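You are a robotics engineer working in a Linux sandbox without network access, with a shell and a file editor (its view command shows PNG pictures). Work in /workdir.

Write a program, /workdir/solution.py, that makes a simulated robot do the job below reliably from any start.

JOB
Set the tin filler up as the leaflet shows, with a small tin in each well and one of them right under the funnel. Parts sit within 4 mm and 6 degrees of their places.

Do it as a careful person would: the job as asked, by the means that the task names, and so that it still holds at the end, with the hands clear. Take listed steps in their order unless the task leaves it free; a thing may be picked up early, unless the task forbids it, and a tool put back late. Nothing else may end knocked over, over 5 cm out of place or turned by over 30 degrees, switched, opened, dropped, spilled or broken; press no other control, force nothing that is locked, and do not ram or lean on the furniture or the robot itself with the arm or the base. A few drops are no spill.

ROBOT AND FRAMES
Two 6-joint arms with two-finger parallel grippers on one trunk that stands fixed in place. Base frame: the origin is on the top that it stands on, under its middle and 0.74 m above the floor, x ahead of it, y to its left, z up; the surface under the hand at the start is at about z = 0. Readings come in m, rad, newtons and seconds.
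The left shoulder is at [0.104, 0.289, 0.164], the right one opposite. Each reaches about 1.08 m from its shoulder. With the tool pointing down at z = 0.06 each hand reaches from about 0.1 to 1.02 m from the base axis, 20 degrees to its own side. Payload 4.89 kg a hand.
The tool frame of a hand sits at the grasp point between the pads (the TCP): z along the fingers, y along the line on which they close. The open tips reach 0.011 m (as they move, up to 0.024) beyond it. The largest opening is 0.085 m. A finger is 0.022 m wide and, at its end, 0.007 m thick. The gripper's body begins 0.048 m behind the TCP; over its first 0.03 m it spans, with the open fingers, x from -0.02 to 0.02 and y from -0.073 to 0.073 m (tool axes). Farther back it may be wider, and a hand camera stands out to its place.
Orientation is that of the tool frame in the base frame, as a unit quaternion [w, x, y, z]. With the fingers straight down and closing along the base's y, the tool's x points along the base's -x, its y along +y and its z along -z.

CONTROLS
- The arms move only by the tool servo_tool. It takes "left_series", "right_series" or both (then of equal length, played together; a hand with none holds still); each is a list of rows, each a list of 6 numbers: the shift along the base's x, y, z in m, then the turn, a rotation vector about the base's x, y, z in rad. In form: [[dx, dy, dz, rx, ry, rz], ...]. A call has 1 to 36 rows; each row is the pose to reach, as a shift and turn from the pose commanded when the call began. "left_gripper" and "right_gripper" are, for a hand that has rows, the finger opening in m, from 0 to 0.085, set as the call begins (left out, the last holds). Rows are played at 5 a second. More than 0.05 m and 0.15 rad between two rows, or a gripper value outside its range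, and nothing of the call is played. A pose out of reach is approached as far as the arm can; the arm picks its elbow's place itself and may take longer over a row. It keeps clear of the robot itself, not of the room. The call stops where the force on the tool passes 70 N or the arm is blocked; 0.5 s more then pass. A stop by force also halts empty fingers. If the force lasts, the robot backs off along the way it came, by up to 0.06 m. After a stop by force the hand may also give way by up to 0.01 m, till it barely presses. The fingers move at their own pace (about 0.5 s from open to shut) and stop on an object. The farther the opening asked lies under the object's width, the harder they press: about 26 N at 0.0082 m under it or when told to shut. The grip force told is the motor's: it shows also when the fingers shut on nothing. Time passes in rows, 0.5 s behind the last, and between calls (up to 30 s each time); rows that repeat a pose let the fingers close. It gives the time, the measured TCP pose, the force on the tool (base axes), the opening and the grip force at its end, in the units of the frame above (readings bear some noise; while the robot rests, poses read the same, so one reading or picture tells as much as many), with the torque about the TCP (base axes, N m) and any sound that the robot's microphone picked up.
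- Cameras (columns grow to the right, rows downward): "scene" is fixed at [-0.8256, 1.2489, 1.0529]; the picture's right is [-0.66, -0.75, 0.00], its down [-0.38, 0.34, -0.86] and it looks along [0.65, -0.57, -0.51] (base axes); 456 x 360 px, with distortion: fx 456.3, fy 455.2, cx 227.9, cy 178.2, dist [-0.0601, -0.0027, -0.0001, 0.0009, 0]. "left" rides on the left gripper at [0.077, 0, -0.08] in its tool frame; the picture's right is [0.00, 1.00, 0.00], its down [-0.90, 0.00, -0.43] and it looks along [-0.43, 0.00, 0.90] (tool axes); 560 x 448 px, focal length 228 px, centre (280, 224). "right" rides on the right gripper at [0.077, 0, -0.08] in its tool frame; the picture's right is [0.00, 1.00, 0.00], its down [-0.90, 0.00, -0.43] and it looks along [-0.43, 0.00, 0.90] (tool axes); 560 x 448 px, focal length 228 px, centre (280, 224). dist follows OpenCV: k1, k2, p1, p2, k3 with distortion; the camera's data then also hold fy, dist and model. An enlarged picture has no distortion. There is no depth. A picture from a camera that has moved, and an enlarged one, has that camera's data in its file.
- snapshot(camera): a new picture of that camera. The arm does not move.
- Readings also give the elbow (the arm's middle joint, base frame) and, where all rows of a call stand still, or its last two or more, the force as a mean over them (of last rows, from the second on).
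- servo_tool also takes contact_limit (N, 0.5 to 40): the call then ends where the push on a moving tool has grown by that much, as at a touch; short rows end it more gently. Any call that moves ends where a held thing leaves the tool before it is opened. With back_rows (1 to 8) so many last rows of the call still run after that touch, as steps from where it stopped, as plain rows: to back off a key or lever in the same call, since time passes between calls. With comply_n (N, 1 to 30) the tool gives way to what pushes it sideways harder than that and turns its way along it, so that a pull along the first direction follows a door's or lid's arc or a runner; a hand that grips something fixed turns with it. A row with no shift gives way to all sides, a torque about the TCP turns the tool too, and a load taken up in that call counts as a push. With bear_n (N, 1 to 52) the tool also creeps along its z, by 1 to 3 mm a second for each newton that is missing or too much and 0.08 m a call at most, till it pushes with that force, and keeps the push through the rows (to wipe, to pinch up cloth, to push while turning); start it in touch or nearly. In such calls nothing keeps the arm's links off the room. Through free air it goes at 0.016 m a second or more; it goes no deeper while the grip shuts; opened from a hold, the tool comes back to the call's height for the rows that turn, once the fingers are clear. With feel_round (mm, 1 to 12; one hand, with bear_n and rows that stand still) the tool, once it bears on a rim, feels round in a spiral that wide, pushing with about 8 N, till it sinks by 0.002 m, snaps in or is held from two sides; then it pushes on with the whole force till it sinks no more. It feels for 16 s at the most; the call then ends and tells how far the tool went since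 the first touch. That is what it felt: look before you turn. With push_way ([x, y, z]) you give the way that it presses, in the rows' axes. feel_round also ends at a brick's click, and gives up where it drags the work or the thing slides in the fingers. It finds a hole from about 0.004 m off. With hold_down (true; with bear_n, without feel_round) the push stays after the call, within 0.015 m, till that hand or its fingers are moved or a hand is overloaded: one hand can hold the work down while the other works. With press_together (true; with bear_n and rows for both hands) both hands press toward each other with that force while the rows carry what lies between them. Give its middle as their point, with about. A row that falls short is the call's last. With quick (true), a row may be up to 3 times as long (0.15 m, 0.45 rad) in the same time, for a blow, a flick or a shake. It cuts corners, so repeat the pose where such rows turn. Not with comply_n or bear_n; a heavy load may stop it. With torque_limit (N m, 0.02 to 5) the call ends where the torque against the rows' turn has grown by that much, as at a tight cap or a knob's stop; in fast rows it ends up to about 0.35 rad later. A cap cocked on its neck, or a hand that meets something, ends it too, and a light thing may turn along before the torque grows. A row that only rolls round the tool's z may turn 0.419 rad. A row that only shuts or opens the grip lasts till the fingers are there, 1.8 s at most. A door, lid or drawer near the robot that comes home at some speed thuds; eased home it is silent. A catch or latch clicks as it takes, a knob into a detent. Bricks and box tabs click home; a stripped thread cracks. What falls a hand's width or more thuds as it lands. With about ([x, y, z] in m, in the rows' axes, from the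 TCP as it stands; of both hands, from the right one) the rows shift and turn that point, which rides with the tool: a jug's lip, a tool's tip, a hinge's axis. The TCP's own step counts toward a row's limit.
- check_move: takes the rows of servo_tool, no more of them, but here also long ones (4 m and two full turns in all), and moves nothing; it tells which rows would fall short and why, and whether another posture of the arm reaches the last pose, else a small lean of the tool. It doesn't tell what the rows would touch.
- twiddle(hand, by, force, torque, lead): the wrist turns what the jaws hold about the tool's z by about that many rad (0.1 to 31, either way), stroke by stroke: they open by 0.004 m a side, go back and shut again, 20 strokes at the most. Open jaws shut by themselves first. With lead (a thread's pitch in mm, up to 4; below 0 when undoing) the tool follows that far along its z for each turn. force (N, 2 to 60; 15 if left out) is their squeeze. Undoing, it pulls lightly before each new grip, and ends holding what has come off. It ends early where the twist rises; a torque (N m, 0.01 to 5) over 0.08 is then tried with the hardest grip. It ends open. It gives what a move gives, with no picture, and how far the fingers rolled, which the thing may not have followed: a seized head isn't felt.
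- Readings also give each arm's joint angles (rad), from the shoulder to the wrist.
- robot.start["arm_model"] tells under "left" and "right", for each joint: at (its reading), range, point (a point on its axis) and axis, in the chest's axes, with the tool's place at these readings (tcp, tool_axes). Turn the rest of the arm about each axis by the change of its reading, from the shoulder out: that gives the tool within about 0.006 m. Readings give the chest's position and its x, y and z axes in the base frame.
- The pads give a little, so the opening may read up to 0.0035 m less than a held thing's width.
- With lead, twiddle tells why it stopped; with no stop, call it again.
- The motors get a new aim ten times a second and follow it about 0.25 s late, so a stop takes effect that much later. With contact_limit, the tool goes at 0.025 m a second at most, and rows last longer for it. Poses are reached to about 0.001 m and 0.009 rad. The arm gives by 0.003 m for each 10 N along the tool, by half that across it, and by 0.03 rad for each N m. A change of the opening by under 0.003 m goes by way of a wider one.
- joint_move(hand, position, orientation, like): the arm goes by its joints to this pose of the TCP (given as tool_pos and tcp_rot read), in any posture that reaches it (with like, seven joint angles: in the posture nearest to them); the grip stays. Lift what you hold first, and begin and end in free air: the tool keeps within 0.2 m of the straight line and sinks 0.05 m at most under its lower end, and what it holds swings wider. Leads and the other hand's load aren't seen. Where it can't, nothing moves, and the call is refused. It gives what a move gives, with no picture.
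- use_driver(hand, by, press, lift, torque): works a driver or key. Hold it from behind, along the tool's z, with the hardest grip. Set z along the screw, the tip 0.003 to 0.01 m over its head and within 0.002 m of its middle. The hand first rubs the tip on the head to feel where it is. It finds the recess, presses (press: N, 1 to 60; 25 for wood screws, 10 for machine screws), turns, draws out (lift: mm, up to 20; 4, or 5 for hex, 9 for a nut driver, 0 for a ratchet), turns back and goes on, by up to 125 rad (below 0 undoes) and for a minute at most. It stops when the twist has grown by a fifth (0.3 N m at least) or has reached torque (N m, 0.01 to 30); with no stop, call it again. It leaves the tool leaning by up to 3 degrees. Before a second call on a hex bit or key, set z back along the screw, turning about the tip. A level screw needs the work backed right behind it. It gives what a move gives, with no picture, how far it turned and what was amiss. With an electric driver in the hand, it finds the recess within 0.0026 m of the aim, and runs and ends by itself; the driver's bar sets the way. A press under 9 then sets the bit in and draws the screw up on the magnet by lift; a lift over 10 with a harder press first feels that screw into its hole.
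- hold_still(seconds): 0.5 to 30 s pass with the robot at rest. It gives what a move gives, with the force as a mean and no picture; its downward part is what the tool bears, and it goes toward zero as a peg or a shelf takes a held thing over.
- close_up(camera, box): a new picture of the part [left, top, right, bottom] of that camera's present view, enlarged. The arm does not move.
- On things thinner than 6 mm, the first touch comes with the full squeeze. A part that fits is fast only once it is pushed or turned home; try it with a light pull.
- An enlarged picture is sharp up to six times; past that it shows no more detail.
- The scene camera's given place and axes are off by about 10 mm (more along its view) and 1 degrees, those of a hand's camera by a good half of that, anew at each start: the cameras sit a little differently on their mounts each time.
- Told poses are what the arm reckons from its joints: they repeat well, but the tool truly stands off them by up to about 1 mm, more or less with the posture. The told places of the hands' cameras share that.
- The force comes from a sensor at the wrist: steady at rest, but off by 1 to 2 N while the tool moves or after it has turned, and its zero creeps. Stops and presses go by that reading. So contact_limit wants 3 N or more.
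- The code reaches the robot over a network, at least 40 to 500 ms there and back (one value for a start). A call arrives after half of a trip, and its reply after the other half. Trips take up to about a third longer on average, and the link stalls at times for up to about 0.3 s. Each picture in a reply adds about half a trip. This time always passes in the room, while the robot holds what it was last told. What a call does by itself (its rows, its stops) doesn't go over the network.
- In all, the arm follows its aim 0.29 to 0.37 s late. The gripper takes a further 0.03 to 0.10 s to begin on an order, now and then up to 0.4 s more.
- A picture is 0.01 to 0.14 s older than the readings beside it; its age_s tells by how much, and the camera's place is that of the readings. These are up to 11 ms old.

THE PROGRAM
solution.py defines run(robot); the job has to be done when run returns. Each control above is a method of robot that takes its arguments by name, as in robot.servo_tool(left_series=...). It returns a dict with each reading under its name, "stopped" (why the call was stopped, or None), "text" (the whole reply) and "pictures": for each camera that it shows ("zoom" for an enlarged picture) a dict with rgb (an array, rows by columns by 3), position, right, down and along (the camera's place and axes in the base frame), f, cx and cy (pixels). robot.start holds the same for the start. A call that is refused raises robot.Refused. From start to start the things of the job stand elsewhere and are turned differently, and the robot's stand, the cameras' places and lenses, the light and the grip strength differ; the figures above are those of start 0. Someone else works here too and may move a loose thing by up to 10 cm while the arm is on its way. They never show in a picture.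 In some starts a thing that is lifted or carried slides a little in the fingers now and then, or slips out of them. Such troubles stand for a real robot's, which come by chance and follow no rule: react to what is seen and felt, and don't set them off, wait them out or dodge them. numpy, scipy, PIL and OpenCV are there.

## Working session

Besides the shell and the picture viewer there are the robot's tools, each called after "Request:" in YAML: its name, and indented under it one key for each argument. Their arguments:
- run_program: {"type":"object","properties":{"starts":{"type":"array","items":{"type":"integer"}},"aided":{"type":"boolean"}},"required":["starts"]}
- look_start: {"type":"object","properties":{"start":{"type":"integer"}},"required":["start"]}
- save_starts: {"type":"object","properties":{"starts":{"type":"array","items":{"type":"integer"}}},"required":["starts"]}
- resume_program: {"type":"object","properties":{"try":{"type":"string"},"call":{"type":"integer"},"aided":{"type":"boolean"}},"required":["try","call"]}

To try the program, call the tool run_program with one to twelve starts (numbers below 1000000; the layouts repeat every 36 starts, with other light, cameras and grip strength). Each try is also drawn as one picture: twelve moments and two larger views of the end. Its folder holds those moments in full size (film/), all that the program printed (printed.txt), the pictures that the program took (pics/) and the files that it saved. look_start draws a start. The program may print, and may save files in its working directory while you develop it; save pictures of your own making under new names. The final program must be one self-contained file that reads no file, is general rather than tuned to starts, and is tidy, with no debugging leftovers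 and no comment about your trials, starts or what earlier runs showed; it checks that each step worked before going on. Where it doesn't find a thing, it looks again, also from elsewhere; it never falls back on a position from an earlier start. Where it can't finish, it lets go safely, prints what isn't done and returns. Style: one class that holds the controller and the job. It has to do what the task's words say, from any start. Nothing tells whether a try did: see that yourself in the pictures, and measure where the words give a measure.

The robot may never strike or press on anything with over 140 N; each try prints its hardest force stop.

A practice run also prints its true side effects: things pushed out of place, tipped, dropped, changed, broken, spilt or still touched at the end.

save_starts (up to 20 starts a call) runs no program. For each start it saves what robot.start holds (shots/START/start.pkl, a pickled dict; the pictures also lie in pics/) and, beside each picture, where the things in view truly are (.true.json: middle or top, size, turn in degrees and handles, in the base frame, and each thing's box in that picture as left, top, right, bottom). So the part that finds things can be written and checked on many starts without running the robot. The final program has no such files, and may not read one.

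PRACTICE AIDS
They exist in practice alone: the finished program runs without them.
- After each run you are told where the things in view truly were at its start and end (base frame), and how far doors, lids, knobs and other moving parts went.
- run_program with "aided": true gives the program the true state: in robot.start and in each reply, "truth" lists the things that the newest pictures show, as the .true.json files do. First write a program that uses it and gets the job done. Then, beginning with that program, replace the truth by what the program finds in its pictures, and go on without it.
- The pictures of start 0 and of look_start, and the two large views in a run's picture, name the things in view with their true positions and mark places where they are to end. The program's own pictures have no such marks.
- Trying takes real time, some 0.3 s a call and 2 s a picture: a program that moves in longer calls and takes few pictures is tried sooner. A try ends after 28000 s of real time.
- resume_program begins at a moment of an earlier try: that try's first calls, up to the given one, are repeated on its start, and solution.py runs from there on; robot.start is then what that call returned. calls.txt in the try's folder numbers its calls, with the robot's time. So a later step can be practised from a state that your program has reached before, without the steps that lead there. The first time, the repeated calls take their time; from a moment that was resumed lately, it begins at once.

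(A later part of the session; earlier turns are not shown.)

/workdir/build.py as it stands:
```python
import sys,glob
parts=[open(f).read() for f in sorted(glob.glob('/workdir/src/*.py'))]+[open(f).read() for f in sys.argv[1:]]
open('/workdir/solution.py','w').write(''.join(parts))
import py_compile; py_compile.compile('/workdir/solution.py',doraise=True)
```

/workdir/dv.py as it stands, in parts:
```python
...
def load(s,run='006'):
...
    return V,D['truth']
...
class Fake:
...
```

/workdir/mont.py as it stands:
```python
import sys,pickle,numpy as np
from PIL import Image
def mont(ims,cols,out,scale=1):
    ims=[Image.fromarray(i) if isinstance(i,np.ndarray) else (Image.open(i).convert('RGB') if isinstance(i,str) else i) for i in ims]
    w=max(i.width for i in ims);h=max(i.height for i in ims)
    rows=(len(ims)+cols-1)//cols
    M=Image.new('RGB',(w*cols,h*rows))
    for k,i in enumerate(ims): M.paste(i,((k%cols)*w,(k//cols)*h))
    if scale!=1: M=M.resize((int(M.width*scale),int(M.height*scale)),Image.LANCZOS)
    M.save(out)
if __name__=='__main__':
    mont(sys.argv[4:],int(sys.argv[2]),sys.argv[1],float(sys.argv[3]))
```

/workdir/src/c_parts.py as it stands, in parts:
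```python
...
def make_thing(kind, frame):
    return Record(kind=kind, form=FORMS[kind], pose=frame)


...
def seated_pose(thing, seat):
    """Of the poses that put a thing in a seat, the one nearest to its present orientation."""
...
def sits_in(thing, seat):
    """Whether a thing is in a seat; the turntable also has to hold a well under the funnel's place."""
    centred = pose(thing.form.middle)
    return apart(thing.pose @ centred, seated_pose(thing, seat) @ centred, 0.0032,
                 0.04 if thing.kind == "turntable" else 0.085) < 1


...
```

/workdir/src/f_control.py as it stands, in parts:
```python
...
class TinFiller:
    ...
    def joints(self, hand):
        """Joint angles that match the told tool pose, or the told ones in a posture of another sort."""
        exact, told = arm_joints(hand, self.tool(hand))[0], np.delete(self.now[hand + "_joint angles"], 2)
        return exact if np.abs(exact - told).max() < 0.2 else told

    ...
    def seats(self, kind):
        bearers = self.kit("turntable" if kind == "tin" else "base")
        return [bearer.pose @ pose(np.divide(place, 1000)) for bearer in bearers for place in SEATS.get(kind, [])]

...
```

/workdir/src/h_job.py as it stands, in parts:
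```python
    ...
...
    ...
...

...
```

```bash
                found = refit(views, thing.kind, thing.pose, without(self.things, thing))
                if found.support > SURE:
                    thing.pose = found.pose
                    return
        self.lose(thing)
        raise Setback(f"a {thing.kind} is not where it was")

    def register(self, views, things):
        """Takes the arms' small pose errors out of the views, going by things whose poses are known."""
        fit_cameras(views, things, freedom(0.001, 0), FIXED, (0.004, 0.002, 0.0012), without(self.things, *things))
E
cat > src/h_job.py <<'E'

    # ------------------------------------------------------------ planning

    def column_room(self, hand, tools, width, around):
        """The slack of a hand that grips at each of these poses, and comes and goes from straight above."""
        room = self.slack_at(hand, tools, hand_balls(width), around, True)
        beside = np.full(len(tools), 0.05)
        for rise in (0, 0.008, 0.02, 0.04, 0.07, 0.11, 0.15):
            fine = np.flatnonzero(room >= 0)
            raised = [shifted(tool, UP * rise) for tool in tools[fine]]
            here = self.slack_at(hand, raised, hand_balls(min(width + 0.012, OPEN)), around, True)
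            room[fine] = np.minimum(room[fine], here)
            beside[fine] = np.minimum(beside[fine], here if rise else 0.05)
        return np.where(room >= 0, beside, -1)

    def plan(self, thing, goals, leave_out=()):
        """The hand, the grip and the tool poses that best take a thing to one of the goals, or None."""
        step = 180 if thing.kind == "bridge" else 15
        angles = np.arange(0, 360, step)
        spins = np.array([pose(axes=turn(UP * np.radians(angle))) for angle in angles])
        allowed = np.tile((angles[:, None] - angles) % SYMMETRY.get(thing.kind, step) == 0, len(goals))
        around = {hand: self.surroundings(hand, [thing, *leave_out], other_arm=False) for hand in HANDS}
        best = None
        for (rank, (grip, width)), hand in itertools.product(enumerate(grips_of(thing.kind)), HANDS):
            takes = thing.pose @ spins @ grip
            puts = (np.array(goals)[:, None] @ spins @ grip).reshape(-1, 4, 4)
            costs = []
            for tools in (takes, puts):
                room = np.full(len(tools), -1.0)
                usable = (tools[:, 2, 2] < 0.05) & (np.abs(tools[:, 2, 1]) < 0.55)
                if usable.any() and all(np.isfinite(cost).any() for cost in costs):
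                    room[usable] = self.column_room(hand, tools[usable], width, around[hand])
                joints = np.nan_to_num(arm_joints(hand, tools))
                strain = np.maximum(0.35 - np.minimum(joints - JOINT_LOW, JOINT_HIGH - joints), 0).sum(1)
                costs.append(np.where(room < 0, np.inf, 500 * np.maximum(0.006 - room, 0) + 4 * strain
                                      + 3 * np.abs(tools[:, 2, 1])))
            effort = cdist(*(np.nan_to_num(arm_joints(hand, tools)) for tools in (takes, puts)), "cityblock")
            total = np.where(allowed, 0.3 * rank + costs[0][:, None] + costs[1] + 0.2 * effort, np.inf)
            total += self.random.random(total.shape) * 0.01 + self.random.random() * self.setbacks[thing.kind]
            loaded = np.r_[hand_balls(OPEN), load_balls(thing.form, inverse(grip))]
            for take in np.argsort(total.min(1))[:6]:
                put = total[take].argmin()
                if total[take, put] >= (best.cost if best else np.inf):
                    break
                if all(self.parkings(hand, self.column(hand, tool), loaded) for tool in (takes[take], puts[put])):
                    best = Record(cost=total[take, put], hand=hand, thing=thing, width=width, take=takes[take],
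                                  put=puts[put], goal=goals[put // len(spins)], loaded=loaded)
        return best

    def column(self, hand, tool):
        """The arm's postures at a pose and above it."""
        joints = arm_joints(hand, [shifted(tool, UP * rise) for rise in (0, 0.05, 0.1, 0.15)])
        return joints[~np.isnan(joints).any(1)]

    def blockers(self, thing, goal):
        """The loose parts that lie where a thing has to come down to a goal."""
        swept = np.concatenate([apply(goal, thing.form.skin) + UP * rise for rise in np.arange(0, 0.1, 0.005)])
        tree = cKDTree(swept, balanced_tree=False)
        return [other for other in without(self.things, thing) if other.kind in SEATS and not self.seated(other)
                and tree.query(skin_of(other), distance_upper_bound=0.004)[0].min() < 0.003]

    # ------------------------------------------------------------ picking and placing

    def pick(self, plan):
        hand, thing = plan.hand, plan.thing
        opening, others = min(plan.width + 0.012, OPEN), without(self.things, thing)
        self.make_way(hand, self.column(hand, plan.take), plan.loaded)
        start = self.above(hand, plan.take)
        self.travel(hand, start)
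        try:
            for final in (False, True):
                view = self.look(hand, middle_of(thing), thing.form.radius + 0.015)
                across = freedom([0.004, 0.004, 0], 0)
                result = fit([view], thing.form, thing.pose, across, (0.005, 0.002, 0.0012), others)
                backing = support([view], [explained(view, others)], thing.kind, result)
                if result.share > 0.25 and backing < 0.12:
                    self.lose(thing)
                    raise Setback(f"the {thing.kind} has been moved")
                if backing > 0.15:
                    plan.take, thing.pose = result.pose @ inverse(thing.pose) @ plan.take, result.pose
                if not self.settle(hand, plan.take, limit=7, opening=opening):
                    raise Setback(f"the fingers met something beside the {thing.kind}")
            self.set_fingers(hand, plan.width - 0.009)
            if not -0.005 < self.width(hand) - plan.width < 0.003:
                self.set_fingers(hand, opening)
                raise Setback(f"the fingers did not close on the {thing.kind}")
        except Setback:
            self.glide(hand, start, 20)
            raise
        self.held[hand] = Record(thing=thing, width=plan.width, grip=inverse(self.tool(hand)) @ thing.pose)
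        if not self.glide(hand, self.above(hand, plan.take), 15):
            raise Setback(f"the {thing.kind} is caught on something")

    def watch(self, hand, helper, goal):
        """Views of the held thing and of its goal, by its hand and the helping one, tied to what stands there."""
        thing = self.held[hand].thing
        ends = middle_of(thing), apply(goal, thing.form.middle)
        radius = thing.form.radius + np.linalg.norm(ends[0] - ends[1]) / 2 + 0.025
        views = [self.look(each, np.mean(ends, 0), radius) for each in (hand, helper) if each]
        self.register(views, [each for each in self.standing() if each.kind in ("base", "grey tray") or self.seated(each)])
        return views

    def measure_grip(self, hand, views):
        """Measures how the thing lies in the fingers."""
        hold, tool = self.held[hand], self.tool(hand)
        free = freedom([0.003, 0.001, 0.003], [0.0, 0.08, 0.04 * (not hold.thing.form.round)], tool[:3, :3])
        result = fit(views, hold.thing.form, hold.thing.pose, free, (0.008, 0.003, 0.0012), self.standing(), apply(tool, 0.015 * UP))
        hold.thing.pose, hold.grip = result.pose, inverse(tool) @ result.pose
        return result

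    def place(self, plan):
        hand, thing, hold = plan.hand, plan.thing, self.held[plan.hand]

        def tool_at(rise):
            return shifted(seated_pose(thing, plan.goal), UP * rise) @ inverse(hold.grip)

        self.make_way(hand, self.column(hand, plan.put), self.carried(hand))
        self.travel(hand, self.above(hand, plan.put))
        hover = ENTRY[thing.kind] / 1000 + 0.006
        helper = self.go_and_see([OTHER[hand]], make_thing(thing.kind, shifted(plan.goal, UP * hover)),
                                 [apply(plan.put, CAMERA_MOUNT[:3, 3])], self.column(hand, plan.put))
        self.measure_grip(hand, self.watch(hand, helper, plan.goal))
        for attempt in range(4):
            for _ in range(3):
                self.settle(hand, tool_at(hover))
                self.measure_grip(hand, self.watch(hand, helper, plan.goal))
                if apart(self.tool(hand), tool_at(hover), 0.002, 0.03) < 1:
                    break
            self.settle(hand, tool_at(hover - 0.003))
            bottom = tool_at(0)
            for limit in (5, 14):
                self.glide(hand, shifted(bottom, -0.0015 * UP), limit)
                short = self.tool(hand)[2, 3] - bottom[2, 3]
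                if short < 0.0015:
                    return self.release(hand, helper, plan.goal)
            self.glide(hand, shifted(self.tool(hand), UP * (hover - short)), 25)
        raise Setback(f"the {thing.kind} does not go into its place")

    def let_go(self, hand):
        hold, self.held[hand] = self.held[hand], None
        self.set_fingers(hand, hold.width + 0.01)
        self.glide(hand, self.above(hand, self.tool(hand)), 15)

    def release(self, hand, helper, goal):
        """Lets go, draws back and checks where the thing has come to rest."""
        thing = self.held[hand].thing
        self.let_go(hand)
        views = [self.look(each, middle_of(thing), thing.form.radius + 0.035) for each in (hand, helper) if each]
        others = without(self.things, thing)
        self.register(views, [each for each in others if each.kind in ("base", "grey tray") or self.seated(each)])
        found = refit(views, thing.kind, seated_pose(thing, goal), others)
        thing.pose = found.pose
        if found.support < SURE or not sits_in(thing, goal):
            self.inspect(thing)

    def set_down(self, hand):
        """Lowers a held thing till it rests on something, and lets go."""
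        self.glide(hand, shifted(self.tool(hand), -UP * (skin_of(self.held[hand].thing)[:, 2].min() + 0.002)), 4)
        self.let_go(hand)

    # ------------------------------------------------------------ the job

    def do_step(self, kind):
        """Brings one more part of this kind into its place."""
        if not [thing for thing in self.kit(kind) if not self.seated(thing)]:
            return self.find(kind)
        thing = [thing for thing in self.kit(kind) if not self.seated(thing)][0]
        self.inspect(thing)
        if self.seated(thing):
            return
        goals = [seat for seat in self.seats(kind) if not any(sits_in(other, seat) for other in self.kit(kind))]
        plan = self.plan(thing, goals)
        if not plan:
            raise Setback(f"no grip takes the {kind} to its place")
        self.pick(plan)
        self.place(plan)

    def work(self):
        self.setbacks = {kind: 0 for kind in SEATS}
        self.take_stock(0)
        for _ in range(14):
            if not self.steps_left():
                break
            kind = self.steps_left()[0]
            try:
                self.do_step(kind)
            except Setback as setback:
                print("Setback:", setback)
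                self.setbacks[kind] += 1
                for hand in HANDS:
                    if self.held[hand]:
                        self.set_down(hand)
                if self.setbacks[kind] > 2:
                    break
        print("Not done:", self.steps_left())


def run(robot):
    TinFiller(robot).work()
E
sed -i 's/^from scipy.spatial.transform import Rotation/from scipy.spatial.distance import cdist\nfrom scipy.spatial.transform import Rotation/' src/a_arm.py
cat > dev_tail.py <<'E'


# ======== development harness (not part of the final program)
import pickle, time, traceback
np.set_printoptions(precision=1, suppress=True, linewidth=200)
KN={'filler base':'base','turntable':'turntable','small tin':'tin','filler post':'post','funnel bridge':'bridge','dropping funnel':'funnel','plunger':'plunger','grey parts tray':'grey tray','black parts tray':'black tray','filler leaflet':'leaflet'}
def run(robot):
    G=globals(); LOG=open('trace.txt','w'); S=Record(n=0,t=0,truth=[],all=[],views={},events=[],depth=0)
    def log(*a): print(f'[{S.n} {S.t:.0f}s c{time.process_time():.0f}]',*a,file=LOG,flush=True)
    G['log']=log
    def terr(kind,frame,truth=None):
        c=apply(frame,FORMS[kind].middle); cs=[x for x in (truth or S.truth) if KN.get(x['name'])==kind]
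        if not cs: return f'@{c*1000} T{np.degrees(tilt_of(frame)):.1f}'
        x=min(cs,key=lambda x:np.linalg.norm(c-x['centre']))
        return f"err{(c-x['centre'])*1000} T{np.degrees(tilt_of(frame)):.1f}/{x['tilt']}"+('' if FORMS[kind].round else f" Y{np.degrees(yaw_of(frame)):.1f}/{x['yaw']}")
    class R:
        Refused=robot.Refused; start=robot.start
        def __getattr__(s,k):
            def f(**kw):
                S.n+=1
                o=getattr(robot,k)(**kw); S.t=o.get('t',S.t)
                if o.get('pictures'): S.truth=o.get('truth') or []; S.all+=S.truth
                if k=='servo_tool':
                    h='left' if 'left_series' in kw else 'right'; last=np.array(kw[h+'_series'][-1])
                    T=pose(o[h+'_tool_pos'],Rotation.from_quat(np.roll(o[h+'_tcp_rot'],-1)).as_matrix())
                    log('   .',h[0],len(kw[h+'_series']),last[:3]*1000,{a[-7:]:np.round(b,4).tolist() for a,b in kw.items() if 'series' not in a},'lag',difference(T,stepped(x.tool(h),last))*1000,'F',np.array(o[h+'_wrist_force']),f"w{o[h+'_width']*1000:.1f} g{o[h+'_grasp_force']}",o['stopped'] or '',o.get('sound') or '')
                    if o['stopped']: S.events.append(o['text'])
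                return o
            return f
    x=TinFiller(R())
    mv=make_view
    def mk(hand,picture,fix,balls):
        v=mv(hand,picture,fix,balls); v.rgb=np.asarray(picture['rgb']); v.n=S.n
        S.views[S.n]=dict(hand=hand,pic={k:b for k,b in picture.items() if k!='rgb'},fix=fix.copy(),balls=balls.astype(np.float32),truth=S.truth,things=[(t.kind,t.pose.copy()) for t in x.things],now={k:b for k,b in x.now.items() if k not in('pictures','truth','text')},held={h:o and (o.thing.kind,o.grip.copy(),o.width) for h,o in x.held.items()},fixes=dict(x.fixes))
        return v
    G['make_view']=mk
    def overlay(name,views,form,frame,others):
        ims=[]
        for v in views[:4]:
            im=v.rgb.copy()
            for fm,T,oth,cols in [(o.form,o.pose,without(others,o)+[Record(form=form,pose=frame)],((255,255,0),(255,120,0))) for o in others]+[(form,frame,others,((0,255,255),(255,0,255)))]:
                m=edge_matches(v,fm,T,0.001,oth,600)
                if m:
                    for p,a in zip(m.pixels,agreement(m)): cv2.circle(im,tuple((p*16).round().astype(int)),8,cols[int(a<0.4)],-1,cv2.LINE_AA,4)
            ims.append(cv2.resize(im[::-1,::-1,::-1],(560,448)))
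        cv2.imwrite(f'o{S.n:03d}_{name}.jpg',np.hstack(ims))
    def wrap(name,after=None,cls=TinFiller):
        old=getattr(cls,name)
        def f(s,*a,**k):
            if not after: log(name,*[getattr(b,'kind',b) for b in a if isinstance(b,str) or hasattr(b,'kind')])
            pre=[v.camera.copy() for v in a[0]] if name=='register' else None
            try: r=old(s,*a,**k)
            except Exception as e: log(name,'raised',repr(e)); raise
            if after: after(r,*a,**({'pre':pre} if pre else {}))
            return r
        setattr(cls,name,f)
    for n in ('do_step','pick','place','release','inspect','find','set_down','survey','final_check','put_back','set_aside'):
        if hasattr(TinFiller,n): wrap(n)
    wrap('travel',lambda *a:None)
    wrap('identify',lambda r,kind,*a:log('identify',kind,[f'{t.support:.2f} '+terr(kind,t.pose,S.all[-600:]) for t in x.kit(kind)]))
    wrap('calibrate',lambda r,*a:log('mounts',*[difference(np.eye(4),x.fixes[h])*1000 for h in HANDS]))
    wrap('plan',lambda r,*a:log('plan',r and (r.hand,round(float(r.cost),2),r.width,'take',r.take[:3,3]*1000,r.take[:3,2]*10,'put',r.put[:3,3]*1000,r.put[:3,2]*10)))
    wrap('register',lambda r,views,*a,pre=None:log('register',*[(v.camera-p)[:3,3]*1000 for v,p in zip(views,pre)]))
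    def quiet(name):
        old=G[name]
        def f(*a,**k):
            S.depth+=1
            try: r=old(*a,**k)
            finally: S.depth-=1
            if name=='search': log('search',a[1],[f'{t.support:.2f}@{middle_of(t)*1000}T{np.degrees(tilt_of(t.pose)):.0f}' for t in sorted(r,key=lambda t:-t.support)[:5]])
            elif not S.depth:
                if name=='refit': kind,known,sup=a[1],a[3],r.support
                else:
                    kind=[k for k in FORMS if FORMS[k] is a[1]][0]; known=list(a[5]) if len(a)>5 else []; sup=support(a[0],[explained(v,known) for v in a[0]],kind,r)
                log(name,kind,[v.n for v in a[0]],f'sup {sup:.2f} share {r.share:.2f}','moved',(apply(r.pose,FORMS[kind].middle)-apply(a[2],FORMS[kind].middle))*1000,terr(kind,r.pose))
                overlay(name+'_'+kind,a[0],FORMS[kind],r.pose,known)
            return r
        G[name]=f
    for n in ('search','refit','fit'): quiet(n)
    try: x.work()
    except Exception: log(traceback.format_exc()); print(traceback.format_exc()[-600:])
    finally: pickle.dump(dict(views=S.views,events=S.events),open('log.pkl','wb'))
    print('calls',S.n,'pics',len(S.views),'t',round(S.t),'cpu',round(time.process_time()))
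E
cat > dv.py <<'E'
import pickle,time,glob,os,sys
from PIL import Image
for f in sorted(glob.glob('/workdir/src/*.py')): exec(compile(open(f).read(),f,'exec')) if os.path.basename(f)<'f' else None
exec(compile(''.join(open(f).read() for f in sorted(glob.glob('/workdir/src/[f-z]*.py'))),'ctl','exec'))
from mont import mont
np.set_printoptions(precision=4,suppress=True,linewidth=170)
KN={'filler base':'base','turntable':'turntable','small tin':'tin','filler post':'post','funnel bridge':'bridge','dropping funnel':'funnel','plunger':'plunger','grey parts tray':'grey tray','black parts tray':'black tray','filler leaflet':'leaflet'}
def draw(view,things,scale=1):
    im=cv2.resize(view.rgb,None,fx=scale,fy=scale,interpolation=cv2.INTER_CUBIC)
    for t in things:
        m=edge_matches(view,t.form,t.pose,0.001,without(things,t),2000)
        if m is None: continue
        for p,a in zip(m.pixels,agreement(m)):
            cv2.circle(im,tuple((((p+.5)*scale-.5)*16).round().astype(int)),10,(0,255,255) if a>0.4 else (255,0,255),-1,cv2.LINE_AA,4)
    return im[::-1,::-1].copy()
def load(s,run='006'):
    D=pickle.load(open(glob.glob(f'runs/{run}_start{s}/log.pkl')[0],'rb')); V=[]
    for l in D['log']:
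        V.append(make_view(l['hand'],l['pic'],np.eye(4),np.r_[l['balls'],MAST_BALLS])); V[-1].rgb=l['pic']['rgb']
    return V,D['truth']
def evec(t,truth):
    c=middle_of(t); cs=[x for x in truth if KN.get(x['name'])==t.kind]
    if not cs: return None
    x=min(cs,key=lambda x:np.linalg.norm(c-x['centre'])); return ((c-x['centre'])*1000).round(1)
class Run:
    """views and state of a harness run: Run('007_start0').view(n), .state(n)"""
    def __init__(s,name): s.dir='/workdir/runs/'+name; s.D=pickle.load(open(s.dir+'/log.pkl','rb')); s.V=s.D['views']
    def view(s,n,fix=None):
        l=s.V[n]; files=[f for f in sorted(glob.glob(s.dir+'/pics/*.png')) if not os.path.basename(f).startswith('000')]
        rgb=np.asarray(Image.open(files[sorted(s.V).index(n)]).convert('RGB'))
        v=make_view(l['hand'],{**l['pic'],'rgb':rgb},l['fix'] if fix is None else fix,l['balls']); v.rgb=rgb; v.n=n; return v
    def things(s,n): return [make_thing(k,p) for k,p in s.V[n]['things']]
    def state(s,n):
        l=s.V[n]; x=TinFiller(Fake(l['now'])); x.things=s.things(n); x.fixes=l['fixes']; x.setbacks={k:0 for k in FORMS}
        for h,o in l['held'].items():
            if o: x.held[h]=Record(thing=min(x.kit(o[0]),key=lambda t:np.linalg.norm(t.pose-x.tool(h)@o[1])),grip=o[1],width=o[2])
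        return x
class Fake:
    class Refused(Exception): pass
    def __init__(s,start): s.start=start; s.now=dict(start); s.t=0; s.calls=0; s.minw={h:0 for h in HANDS}
    def servo_tool(s,**kw):
        h='left' if 'left_series' in kw else 'right'; rows=np.array(kw[h+'_series']); assert len(rows)<=36
        d=np.diff(np.r_[np.zeros((1,6)),rows],axis=0); assert np.linalg.norm(d[:,:3],axis=1).max()<0.05 and np.linalg.norm(d[:,3:],axis=1).max()<0.15
        T=pose(s.now[h+'_tool_pos'],Rotation.from_quat(np.roll(s.now[h+'_tcp_rot'],-1)).as_matrix()); T=stepped(T,rows[-1])
        s.now=dict(s.now); s.now[h+'_tool_pos']=T[:3,3]; s.now[h+'_tcp_rot']=np.roll(Rotation.from_matrix(T[:3,:3]).as_quat(),1); s.t+=len(rows)/5+0.5; s.calls+=1
        s.now[h+'_joint angles']=np.insert(arm_joints(h,T)[0],2,0); s.now['stopped']=None
        if h+'_gripper' in kw: s.now[h+'_width']=max(kw[h+'_gripper'],s.minw[h])
        return s.now
E
cat > t5.py <<'E'
# find the kit in the old survey pictures, save for dry runs
from dv import *
for s in map(int,sys.argv[1:]):
    V,truth=load(s); x=TinFiller(Fake(pickle.load(open(f'shots/{s}/start.pkl','rb'))))
    x.survey=lambda sc:([v for v in V if v.f<230],[v for v in V if v.f>230]); t0=time.time()
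    x.take_stock(0)
    print(s,round(time.time()-t0),' '.join(f'{t.kind[:5]} {t.support:.2f} {np.linalg.norm(evec(t,truth)):.1f}' for t in x.things))
    pickle.dump([(t.kind,t.pose) for t in x.things],open(f'v/known{s}.pkl','wb'))
E
export OMP_NUM_THREADS=1; (python3 t5.py 0 2 7 8 10 11 > v/o1.txt 2>&1 & python3 t5.py 12 15 20 21 24 26 > v/o2.txt 2>&1; wait); cat v/o1.txt v/o2.txt; ls runs/006_start0/pics | head -8
```

```text
/dev/vda        252G  2.0G   80G   3% /
0 31 base 0.53 0.8 leafl 0.58 27.8 grey  0.25 0.5 black 0.24 3.1 turnt 0.32 1.4 bridg 0.25 3.3 tin 0.34 1.2 tin 0.33 1.0 tin 0.29 1.8 funne 0.36 1.8 plung 0.34 1.9 post 0.35 2.3 post 0.28 1.0
2 27 base 0.43 1.8 leafl 0.27 25.6 grey  0.26 1.6 black 0.20 3.1 bridg 0.24 2.2 tin 0.37 1.8 tin 0.36 2.0 tin 0.34 3.8 funne 0.38 1.3 plung 0.30 2.3 post 0.31 2.1 post 0.29 2.9
7 26 base 0.45 0.3 leafl 0.53 26.8 grey  0.23 0.8 black 0.26 5.3 turnt 0.30 1.2 bridg 0.27 0.8 tin 0.35 0.1 tin 0.29 1.2 tin 0.28 1.8 funne 0.37 1.9 plung 0.29 1.6 post 0.31 1.2 post 0.28 1.5
8 29 base 0.50 0.3 leafl 0.48 27.0 grey  0.27 0.5 black 0.24 3.8 turnt 0.30 0.9 bridg 0.26 0.5 tin 0.35 0.3 tin 0.31 1.0 tin 0.24 1.3 funne 0.38 1.0 plung 0.33 1.6 post 0.30 0.3 post 0.29 1.2
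10 27 base 0.49 0.4 leafl 0.52 26.4 grey  0.29 0.9 black 0.27 3.3 turnt 0.32 0.5 bridg 0.32 1.9 tin 0.37 0.9 tin 0.36 0.8 tin 0.34 2.0 funne 0.35 1.7 plung 0.34 1.4 post 0.28 3.3 post 0.28 2.9
11 27 base 0.48 0.9 leafl 0.49 26.9 grey  0.23 0.5 black 0.27 1.8 turnt 0.29 0.4 bridg 0.21 1.2 tin 0.33 1.2 tin 0.30 1.2 tin 0.28 1.4 funne 0.33 1.9 plung 0.30 1.4 post 0.32 1.2 post 0.24 1.5
12 30 base 0.53 0.7 leafl 0.52 26.2 grey  0.27 0.7 black 0.26 3.0 turnt 0.31 1.1 bridg 0.27 1.7 tin 0.40 0.9 tin 0.32 1.3 tin 0.32 0.9 funne 0.41 1.2 plung 0.31 2.0 post 0.33 0.4 post 0.31 0.8
15 26 base 0.52 0.5 leafl 0.46 27.3 grey  0.28 1.1 black 0.20 3.8 turnt 0.27 3.0 bridg 0.26 3.4 tin 0.37 0.9 tin 0.34 3.1 tin 0.28 3.4 funne 0.30 1.1 plung 0.28 2.4 post 0.34 1.5 post 0.29 0.8
20 27 base 0.50 0.5 leafl 0.57 25.7 grey  0.25 0.5 black 0.23 2.1 turnt 0.29 0.4 bridg 0.24 1.9 tin 0.34 1.1 tin 0.32 0.4 tin 0.31 0.1 funne 0.39 1.1 plung 0.28 1.0 post 0.28 1.4 post 0.27 1.3
21 26 base 0.56 0.7 leafl 0.48 27.7 grey  0.28 0.7 black 0.26 3.6 turnt 0.28 1.4 bridg 0.25 0.5 tin 0.33 0.3 tin 0.30 1.1 tin 0.30 0.4 funne 0.38 2.9 plung 0.28 0.3 post 0.32 1.0 post 0.28 1.3
24 28 base 0.49 0.6 leafl 0.56 26.8 grey  0.29 1.0 black 0.26 4.0 turnt 0.34 1.5 bridg 0.27 1.9 tin 0.35 0.8 tin 0.35 0.6 tin 0.32 0.6 funne 0.35 1.3 plung 0.25 5.3 post 0.26 1.5 post 0.25 1.2
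26 26 base 0.48 0.9 leafl 0.50 26.4 grey  0.30 0.9 black 0.28 4.2 turnt 0.32 1.1 bridg 0.30 1.4 tin 0.38 1.3 tin 0.37 1.6 tin 0.36 0.2 funne 0.47 1.4 plung 0.37 1.7 post 0.31 1.9 post 0.31 1.8
000_left.json
000_left.png
000_right.json
000_right.png
000_scene.json
000_scene.png
004_left.json
004_left.png
```

```bash
cd /workdir && cat > t6.py <<'E'
# plan every step on saved layouts
from dv import *
for s in map(int,sys.argv[1:]):
    x=TinFiller(Fake(pickle.load(open(f'shots/{s}/start.pkl','rb')))); x.setbacks={k:0 for k in SEATS}
    x.things=[make_thing(k,p) for k,p in pickle.load(open(f'v/known{s}.pkl','rb'))]
    out=[]; t0=time.time()
    for kind in SEATS:
        for t in x.kit(kind):
            goals=[g for g in x.seats(kind) if not any(sits_in(o,g) for o in x.kit(kind))]
            if not goals: continue
            p=x.plan(t,goals); g=p.goal if p else goals[0]
            b=[o.kind for o in x.blockers(t,g)]
            out.append(f"{kind[:4]}:"+(f"{p.hand[0]}{p.cost:.1f}"+(f"/{np.degrees(np.arccos(-p.take[2,2])):.0f},{np.degrees(np.arccos(-p.put[2,2])):.0f}" if p.put[2,2]>-0.99 else '') if p else 'NONE')+(str(b) if b else ''))
            t.pose=seated_pose(t,g)
    print(s,round(time.time()-t0),*out,flush=True)
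E
export OMP_NUM_THREADS=1; (python3 t6.py 0 2 7 8 10 11 > v/o1.txt 2>&1 & python3 t6.py 12 15 20 21 24 26 > v/o2.txt 2>&1; wait); cat v/o1.txt v/o2.txt
```

```text
0 18 turn:r0.4 tin:l0.2 tin:l0.3 tin:l0.5 post:r0.4 post:r0.4 brid:l1.4 funn:NONE plun:r7.5/33,90
2 13 post:r0.1 post:r0.5 brid:r0.9 funn:l0.3 plun:r6.2/15,75
7 25 turn:l0.5 tin:l0.4 tin:NONE tin:l0.3 post:r0.3 post:r0.6 brid:r0.7 funn:l0.3 plun:r0.4
8 25 turn:l0.5 tin:l0.3 tin:l0.3 tin:NONE post:r0.1 post:r0.5 brid:r1.4 funn:l0.3 plun:l1.9/47,45
10 23 turn:l0.5 tin:l0.4 tin:l0.2 tin:l0.4 post:r0.2 post:r0.5 brid:l0.4 funn:NONE plun:r1.2/46,45
11 21 turn:r0.5 tin:l0.2 tin:l0.4 tin:l0.5 post:r0.3 post:r0.4 brid:l3.2/26,30 funn:l3.2/3,75 plun:l6.2/34,75
12 25 turn:r0.3 tin:l0.2 tin:l0.5 tin:l0.7 post:r0.4 post:r0.3 brid:l1.3 funn:l0.3 plun:r0.4
15 20 turn:r0.3 tin:l0.2 tin:l0.2 tin:l0.5 post:r0.3 post:r0.4 brid:l1.5 funn:l1.8/23,45 plun:r0.4
20 23 turn:l0.5 tin:l0.2 tin:l0.2 tin:l0.9 post:r0.4 post:r0.3 brid:l1.4 funn:l0.3 plun:r0.9/27,45
21 27 turn:r0.5 tin:l0.1 tin:l0.4 tin:l0.5 post:r0.3 post:r0.5 brid:l1.2 funn:l0.2 plun:r7.6/33,90
24 24 turn:l0.5 tin:l0.4 tin:l0.3 tin:l0.6 post:r0.3 post:r0.5 brid:r1.2 funn:l0.8/27,45 plun:l6.0/41,60
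26 21 turn:r0.5 tin:l0.4 tin:NONE tin:l0.2 post:r0.2 post:r0.4 brid:NONE funn:l0.2 plun:r1.3/31,45
```

```bash
cd /workdir && python3 - <<'E'
s=open('src/h_job.py').read()
s=s.replace('''                                      + 3 * np.abs(tools[:, 2, 1])))''','''                                      + 3 * np.abs(tools[:, 2, 1]) + np.maximum(2 - joints[:, 2], 0)))''')
open('src/h_job.py','w').write(s)
E
python3 build.py dev_tail.py
```

```text
(no output)
```

Request:
run_program:
  starts: [12,15,20]
  aided: true

```text
start 12: the program ran to its end; ended at 179 s after 83 calls; force stops 0; side effects: filler table is still touched; picture: runs/007_start12/film.png
truly, at the start (base frame, m): filler base middle [0.256, 0.097, 0.018], turned -19.0 degrees; turntable middle [0.415, -0.195, 0.028], turned -65.0 degrees; small tin middle [0.142, -0.098, 0.01], turned -100.0 degrees; small tin middle [0.115, -0.244, 0.01], turned 32.0 degrees; small tin middle [0.273, -0.267, 0.015], turned -90.0 degrees; filler post middle [0.259, 0.38, 0.056], turned -89.0 degrees; filler post middle [0.26, 0.32, 0.056], turned -89.0 degrees; funnel bridge middle [0.368, 0.466, 0.023], turned 1.0 degrees; dropping funnel middle [0.569, 0.197, 0.053], turned -99.0 degrees; plunger middle [0.355, 0.346, 0.065], turned -89.0 degrees; filler leaflet middle [0.64, -0.105, 0.133], turned -90.0 degrees; pink sock middle [0.615, 0.309, 0.016], its own corners (two of the hem, then the upper outer ends) [[0.684, 0.298, 0.01], [0.577, 0.289, 0.049], [0.658, 0.307, 0.002], [0.659, 0.252, 0.009]], the middle of its top edge [0.611, 0.353, 0.001], 40% lying open; grey parts tray middle [0.369, 0.396, 0.045], turned -89.0 degrees; black parts tray middle [0.365, -0.195, 0.006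], turned -90.0 degrees
truly, at the end (base frame, m): filler base middle [0.256, 0.097, 0.018], turned -19.0 degrees; turntable middle [0.251, 0.079, 0.106], turned -19.0 degrees; small tin middle [0.142, -0.098, 0.01], turned -100.0 degrees; small tin middle [0.115, -0.244, 0.01], turned 32.0 degrees; small tin middle [0.273, -0.267, 0.015], turned -90.0 degrees; filler post middle [0.259, 0.38, 0.056], turned -89.0 degrees; filler post middle [0.26, 0.32, 0.056], turned -89.0 degrees; funnel bridge middle [0.368, 0.466, 0.023], turned 1.0 degrees; dropping funnel middle [0.569, 0.197, 0.053], turned -99.0 degrees; plunger middle [0.355, 0.346, 0.065], turned -89.0 degrees; black parts tray middle [0.365, -0.195, 0.006], turned -90.0 degrees; grey parts tray middle [0.369, 0.396, 0.045], turned -89.0 degrees; pink sock middle [0.615, 0.309, 0.016], its own corners (two of the hem, then the upper outer ends) [[0.684, 0.298, 0.01], [0.577, 0.289, 0.049], [0.658, 0.307, 0.002], [0.659, 0.252, 0.009]], the middle of its top edge [0.611, 0.353, 0.001], 40% lying open; filler leaflet middle [0.64, -0.105, 0.133], turned -90.0 degrees
Setback: the turntable has been moved
File "solution.py", line 1433, in f
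    try: r=old(s,*a,**k)
           ~~~^^^^^^^^^^
  File "solution.py", line 1182, in register
    fit_cameras(views, things, freedom(0.001, 0), FIXED, (0.004, 0.002, 0.0012), without(self.things, *things))
    ~~~~~~~~~~~^^^^^^^^^^^^^^^^^^^^^^^^^^^^^^^^^^^^^^^^^^^^^^^^^^^^^^^^^^^^^^^^^^^^^^^^^^^^^^^^^^^^^^^^^^^^^^^^
  File "solution.py", line 560, in fit_cameras
    rows[:, first:first + 6] = -np.c_[normals, np.cross(local, normals)] @ camera_free
    ~~~~^^^^^^^^^^^^^^^^^^^^
ValueError: could not broadcast input array from shape (118,3) into shape (118,6)

calls 83 pics 45 t 178 cpu 58

start 15: the program ran to its end; ended at 142 s after 61 calls; force stops 0; side effects: filler table is still touched; picture: runs/007_start15/film.png
truly, at the start (base frame, m): filler base middle [0.348, 0.095, 0.018], turned 89.0 degrees; turntable middle [0.417, -0.181, 0.028], turned -65.0 degrees; small tin middle [0.276, -0.108, 0.015], turned -90.0 degrees; small tin middle [0.152, -0.09, 0.01], turned 169.0 degrees; small tin middle [0.123, -0.24, 0.01], turned 45.0 degrees; filler post middle [0.255, 0.37, 0.056], turned -90.0 degrees; filler post middle [0.255, 0.31, 0.056], turned -90.0 degrees; funnel bridge middle [0.365, 0.455, 0.023], turned 0.0 degrees; dropping funnel middle [0.557, 0.367, 0.027], turned -70.0 degrees; plunger middle [0.35, 0.335, 0.065], turned -90.0 degrees; filler leaflet middle [0.64, -0.105, 0.133], turned -90.0 degrees; pink sock middle [0.615, 0.308, 0.016], its own corners (two of the hem, then the upper outer ends) [[0.685, 0.297, 0.01], [0.577, 0.288, 0.049], [0.658, 0.307, 0.002], [0.659, 0.252, 0.009]], the middle of its top edge [0.611, 0.352, 0.001], 41% lying open; grey parts tray middle [0.365, 0.385, 0.045], turned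 -90.0 degrees; pink sock middle [0.547, 0.601, 0.011], its own corners (two of the hem, then the upper outer ends) [[0.469, 0.563, 0.003], [0.573, 0.598, 0.019], [0.566, 0.584, 0.002], [0.55, 0.603, 0.001]], the middle of its top edge [0.549, 0.682, 0.005], 45% lying open; black parts tray middle [0.367, -0.181, 0.006], turned -90.0 degrees; cream muslin middle [0.33, 0.604, 0.017], its own corners [[0.439, 0.57, 0.001], [0.339, 0.588, 0.001], [0.252, 0.687, 0.002], [0.359, 0.556, 0.051]], 24% lying open
truly, at the end (base frame, m): filler base middle [0.348, 0.095, 0.018], turned 89.0 degrees; turntable middle [0.366, 0.095, 0.106], turned -32.0 degrees; small tin middle [0.276, -0.108, 0.015], turned -90.0 degrees; small tin middle [0.152, -0.09, 0.01], turned 169.0 degrees; small tin middle [0.123, -0.24, 0.01], turned 45.0 degrees; filler post middle [0.255, 0.37, 0.056], turned -90.0 degrees; filler post middle [0.255, 0.31, 0.056], turned -90.0 degrees; funnel bridge middle [0.365, 0.455, 0.023], turned 0.0 degrees; dropping funnel middle [0.557, 0.367, 0.027], turned -70.0 degrees; plunger middle [0.35, 0.335, 0.065], turned -90.0 degrees; grey parts tray middle [0.365, 0.385, 0.045], turned -90.0 degrees; black parts tray middle [0.367, -0.181, 0.006], turned -90.0 degrees; filler leaflet middle [0.64, -0.105, 0.133], turned -90.0 degrees; pink sock middle [0.615, 0.308, 0.016], its own corners (two of the hem, then the upper outer ends) [[0.685, 0.297, 0.01], [0.577, 0.288, 0.049], [0.658, 0.307, 0.002], [0.659, 0.252, 0.009]], the middle of its top edge [0.611, 0.352, 0.001], 41% lying open; cream muslin middle [0.33, 0.604, 0.017], its own corners [[0.439, 0.57, 0.001], [0.339, 0.588, 0.001], [0.252, 0.687, 0.002], [0.359, 0.556, 0.051]], 24% lying open
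File "solution.py", line 1433, in f
    try: r=old(s,*a,**k)
           ~~~^^^^^^^^^^
  File "solution.py", line 1182, in register
    fit_cameras(views, things, freedom(0.001, 0), FIXED, (0.004, 0.002, 0.0012), without(self.things, *things))
    ~~~~~~~~~~~^^^^^^^^^^^^^^^^^^^^^^^^^^^^^^^^^^^^^^^^^^^^^^^^^^^^^^^^^^^^^^^^^^^^^^^^^^^^^^^^^^^^^^^^^^^^^^^^
  File "solution.py", line 560, in fit_cameras
    rows[:, first:first + 6] = -np.c_[normals, np.cross(local, normals)] @ camera_free
    ~~~~^^^^^^^^^^^^^^^^^^^^
ValueError: could not broadcast input array from shape (151,3) into shape (151,6)

calls 61 pics 37 t 141 cpu 44

start 20: the program ran to its end; ended at 145 s after 63 calls; force stops 0; side effects: filler table is still touched; picture: runs/007_start20/film.png
truly, at the start (base frame, m): filler base middle [0.208, 0.075, 0.018], turned -5.0 degrees; turntable middle [0.412, -0.21, 0.028], turned 10.0 degrees; small tin middle [0.273, -0.123, 0.015], turned -90.0 degrees; small tin middle [0.273, -0.267, 0.015], turned -90.0 degrees; filler post middle [0.255, 0.37, 0.056], turned -90.0 degrees; filler post middle [0.255, 0.31, 0.056], turned -90.0 degrees; funnel bridge middle [0.365, 0.455, 0.023], turned 0.0 degrees; dropping funnel middle [0.462, 0.246, 0.053], turned 44.0 degrees; plunger middle [0.303, 0.311, 0.024], turned 15.0 degrees; filler leaflet middle [0.641, -0.077, 0.133], turned -89.0 degrees; pink sock middle [0.615, 0.308, 0.016], its own corners (two of the hem, then the upper outer ends) [[0.684, 0.298, 0.01], [0.577, 0.288, 0.049], [0.658, 0.307, 0.002], [0.659, 0.252, 0.009]], the middle of its top edge [0.611, 0.352, 0.001], 40% lying open; grey parts tray middle [0.365, 0.385, 0.045], turned -90.0 degrees; black parts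 tray middle [0.365, -0.195, 0.006], turned -90.0 degrees; pink sock middle [0.547, 0.601, 0.011], its own corners (two of the hem, then the upper outer ends) [[0.469, 0.563, 0.003], [0.573, 0.598, 0.019], [0.566, 0.584, 0.002], [0.55, 0.603, 0.001]], the middle of its top edge [0.549, 0.682, 0.005], 45% lying open
truly, at the end (base frame, m): filler base middle [0.208, 0.075, 0.018], turned -5.0 degrees; turntable middle [0.207, 0.058, 0.106], turned 115.0 degrees; small tin middle [0.273, -0.123, 0.015], turned -90.0 degrees; small tin middle [0.148, -0.129, 0.01], turned -42.0 degrees; small tin middle [0.273, -0.267, 0.015], turned -90.0 degrees; filler post middle [0.255, 0.37, 0.056], turned -90.0 degrees; filler post middle [0.255, 0.31, 0.056], turned -90.0 degrees; funnel bridge middle [0.365, 0.455, 0.023], turned 0.0 degrees; dropping funnel middle [0.462, 0.246, 0.053], turned 44.0 degrees; plunger middle [0.303, 0.311, 0.024], turned 15.0 degrees; black parts tray middle [0.365, -0.195, 0.006], turned -90.0 degrees; grey parts tray middle [0.365, 0.385, 0.045], turned -90.0 degrees; pink sock middle [0.615, 0.308, 0.016], its own corners (two of the hem, then the upper outer ends) [[0.684, 0.298, 0.01], [0.577, 0.288, 0.049], [0.658, 0.307, 0.002], [0.659, 0.252, 0.009]], the middle of its top edge [0.611, 0.352, 0.001], 40% lying open; filler leaflet middle [0.641, -0.077, 0.133], turned -89.0 degrees
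File "solution.py", line 1433, in f
    try: r=old(s,*a,**k)
           ~~~^^^^^^^^^^
  File "solution.py", line 1182, in register
    fit_cameras(views, things, freedom(0.001, 0), FIXED, (0.004, 0.002, 0.0012), without(self.things, *things))
    ~~~~~~~~~~~^^^^^^^^^^^^^^^^^^^^^^^^^^^^^^^^^^^^^^^^^^^^^^^^^^^^^^^^^^^^^^^^^^^^^^^^^^^^^^^^^^^^^^^^^^^^^^^^
  File "solution.py", line 560, in fit_cameras
    rows[:, first:first + 6] = -np.c_[normals, np.cross(local, normals)] @ camera_free
    ~~~~^^^^^^^^^^^^^^^^^^^^
ValueError: could not broadcast input array from shape (135,3) into shape (135,6)

calls 63 pics 37 t 143 cpu 46
```

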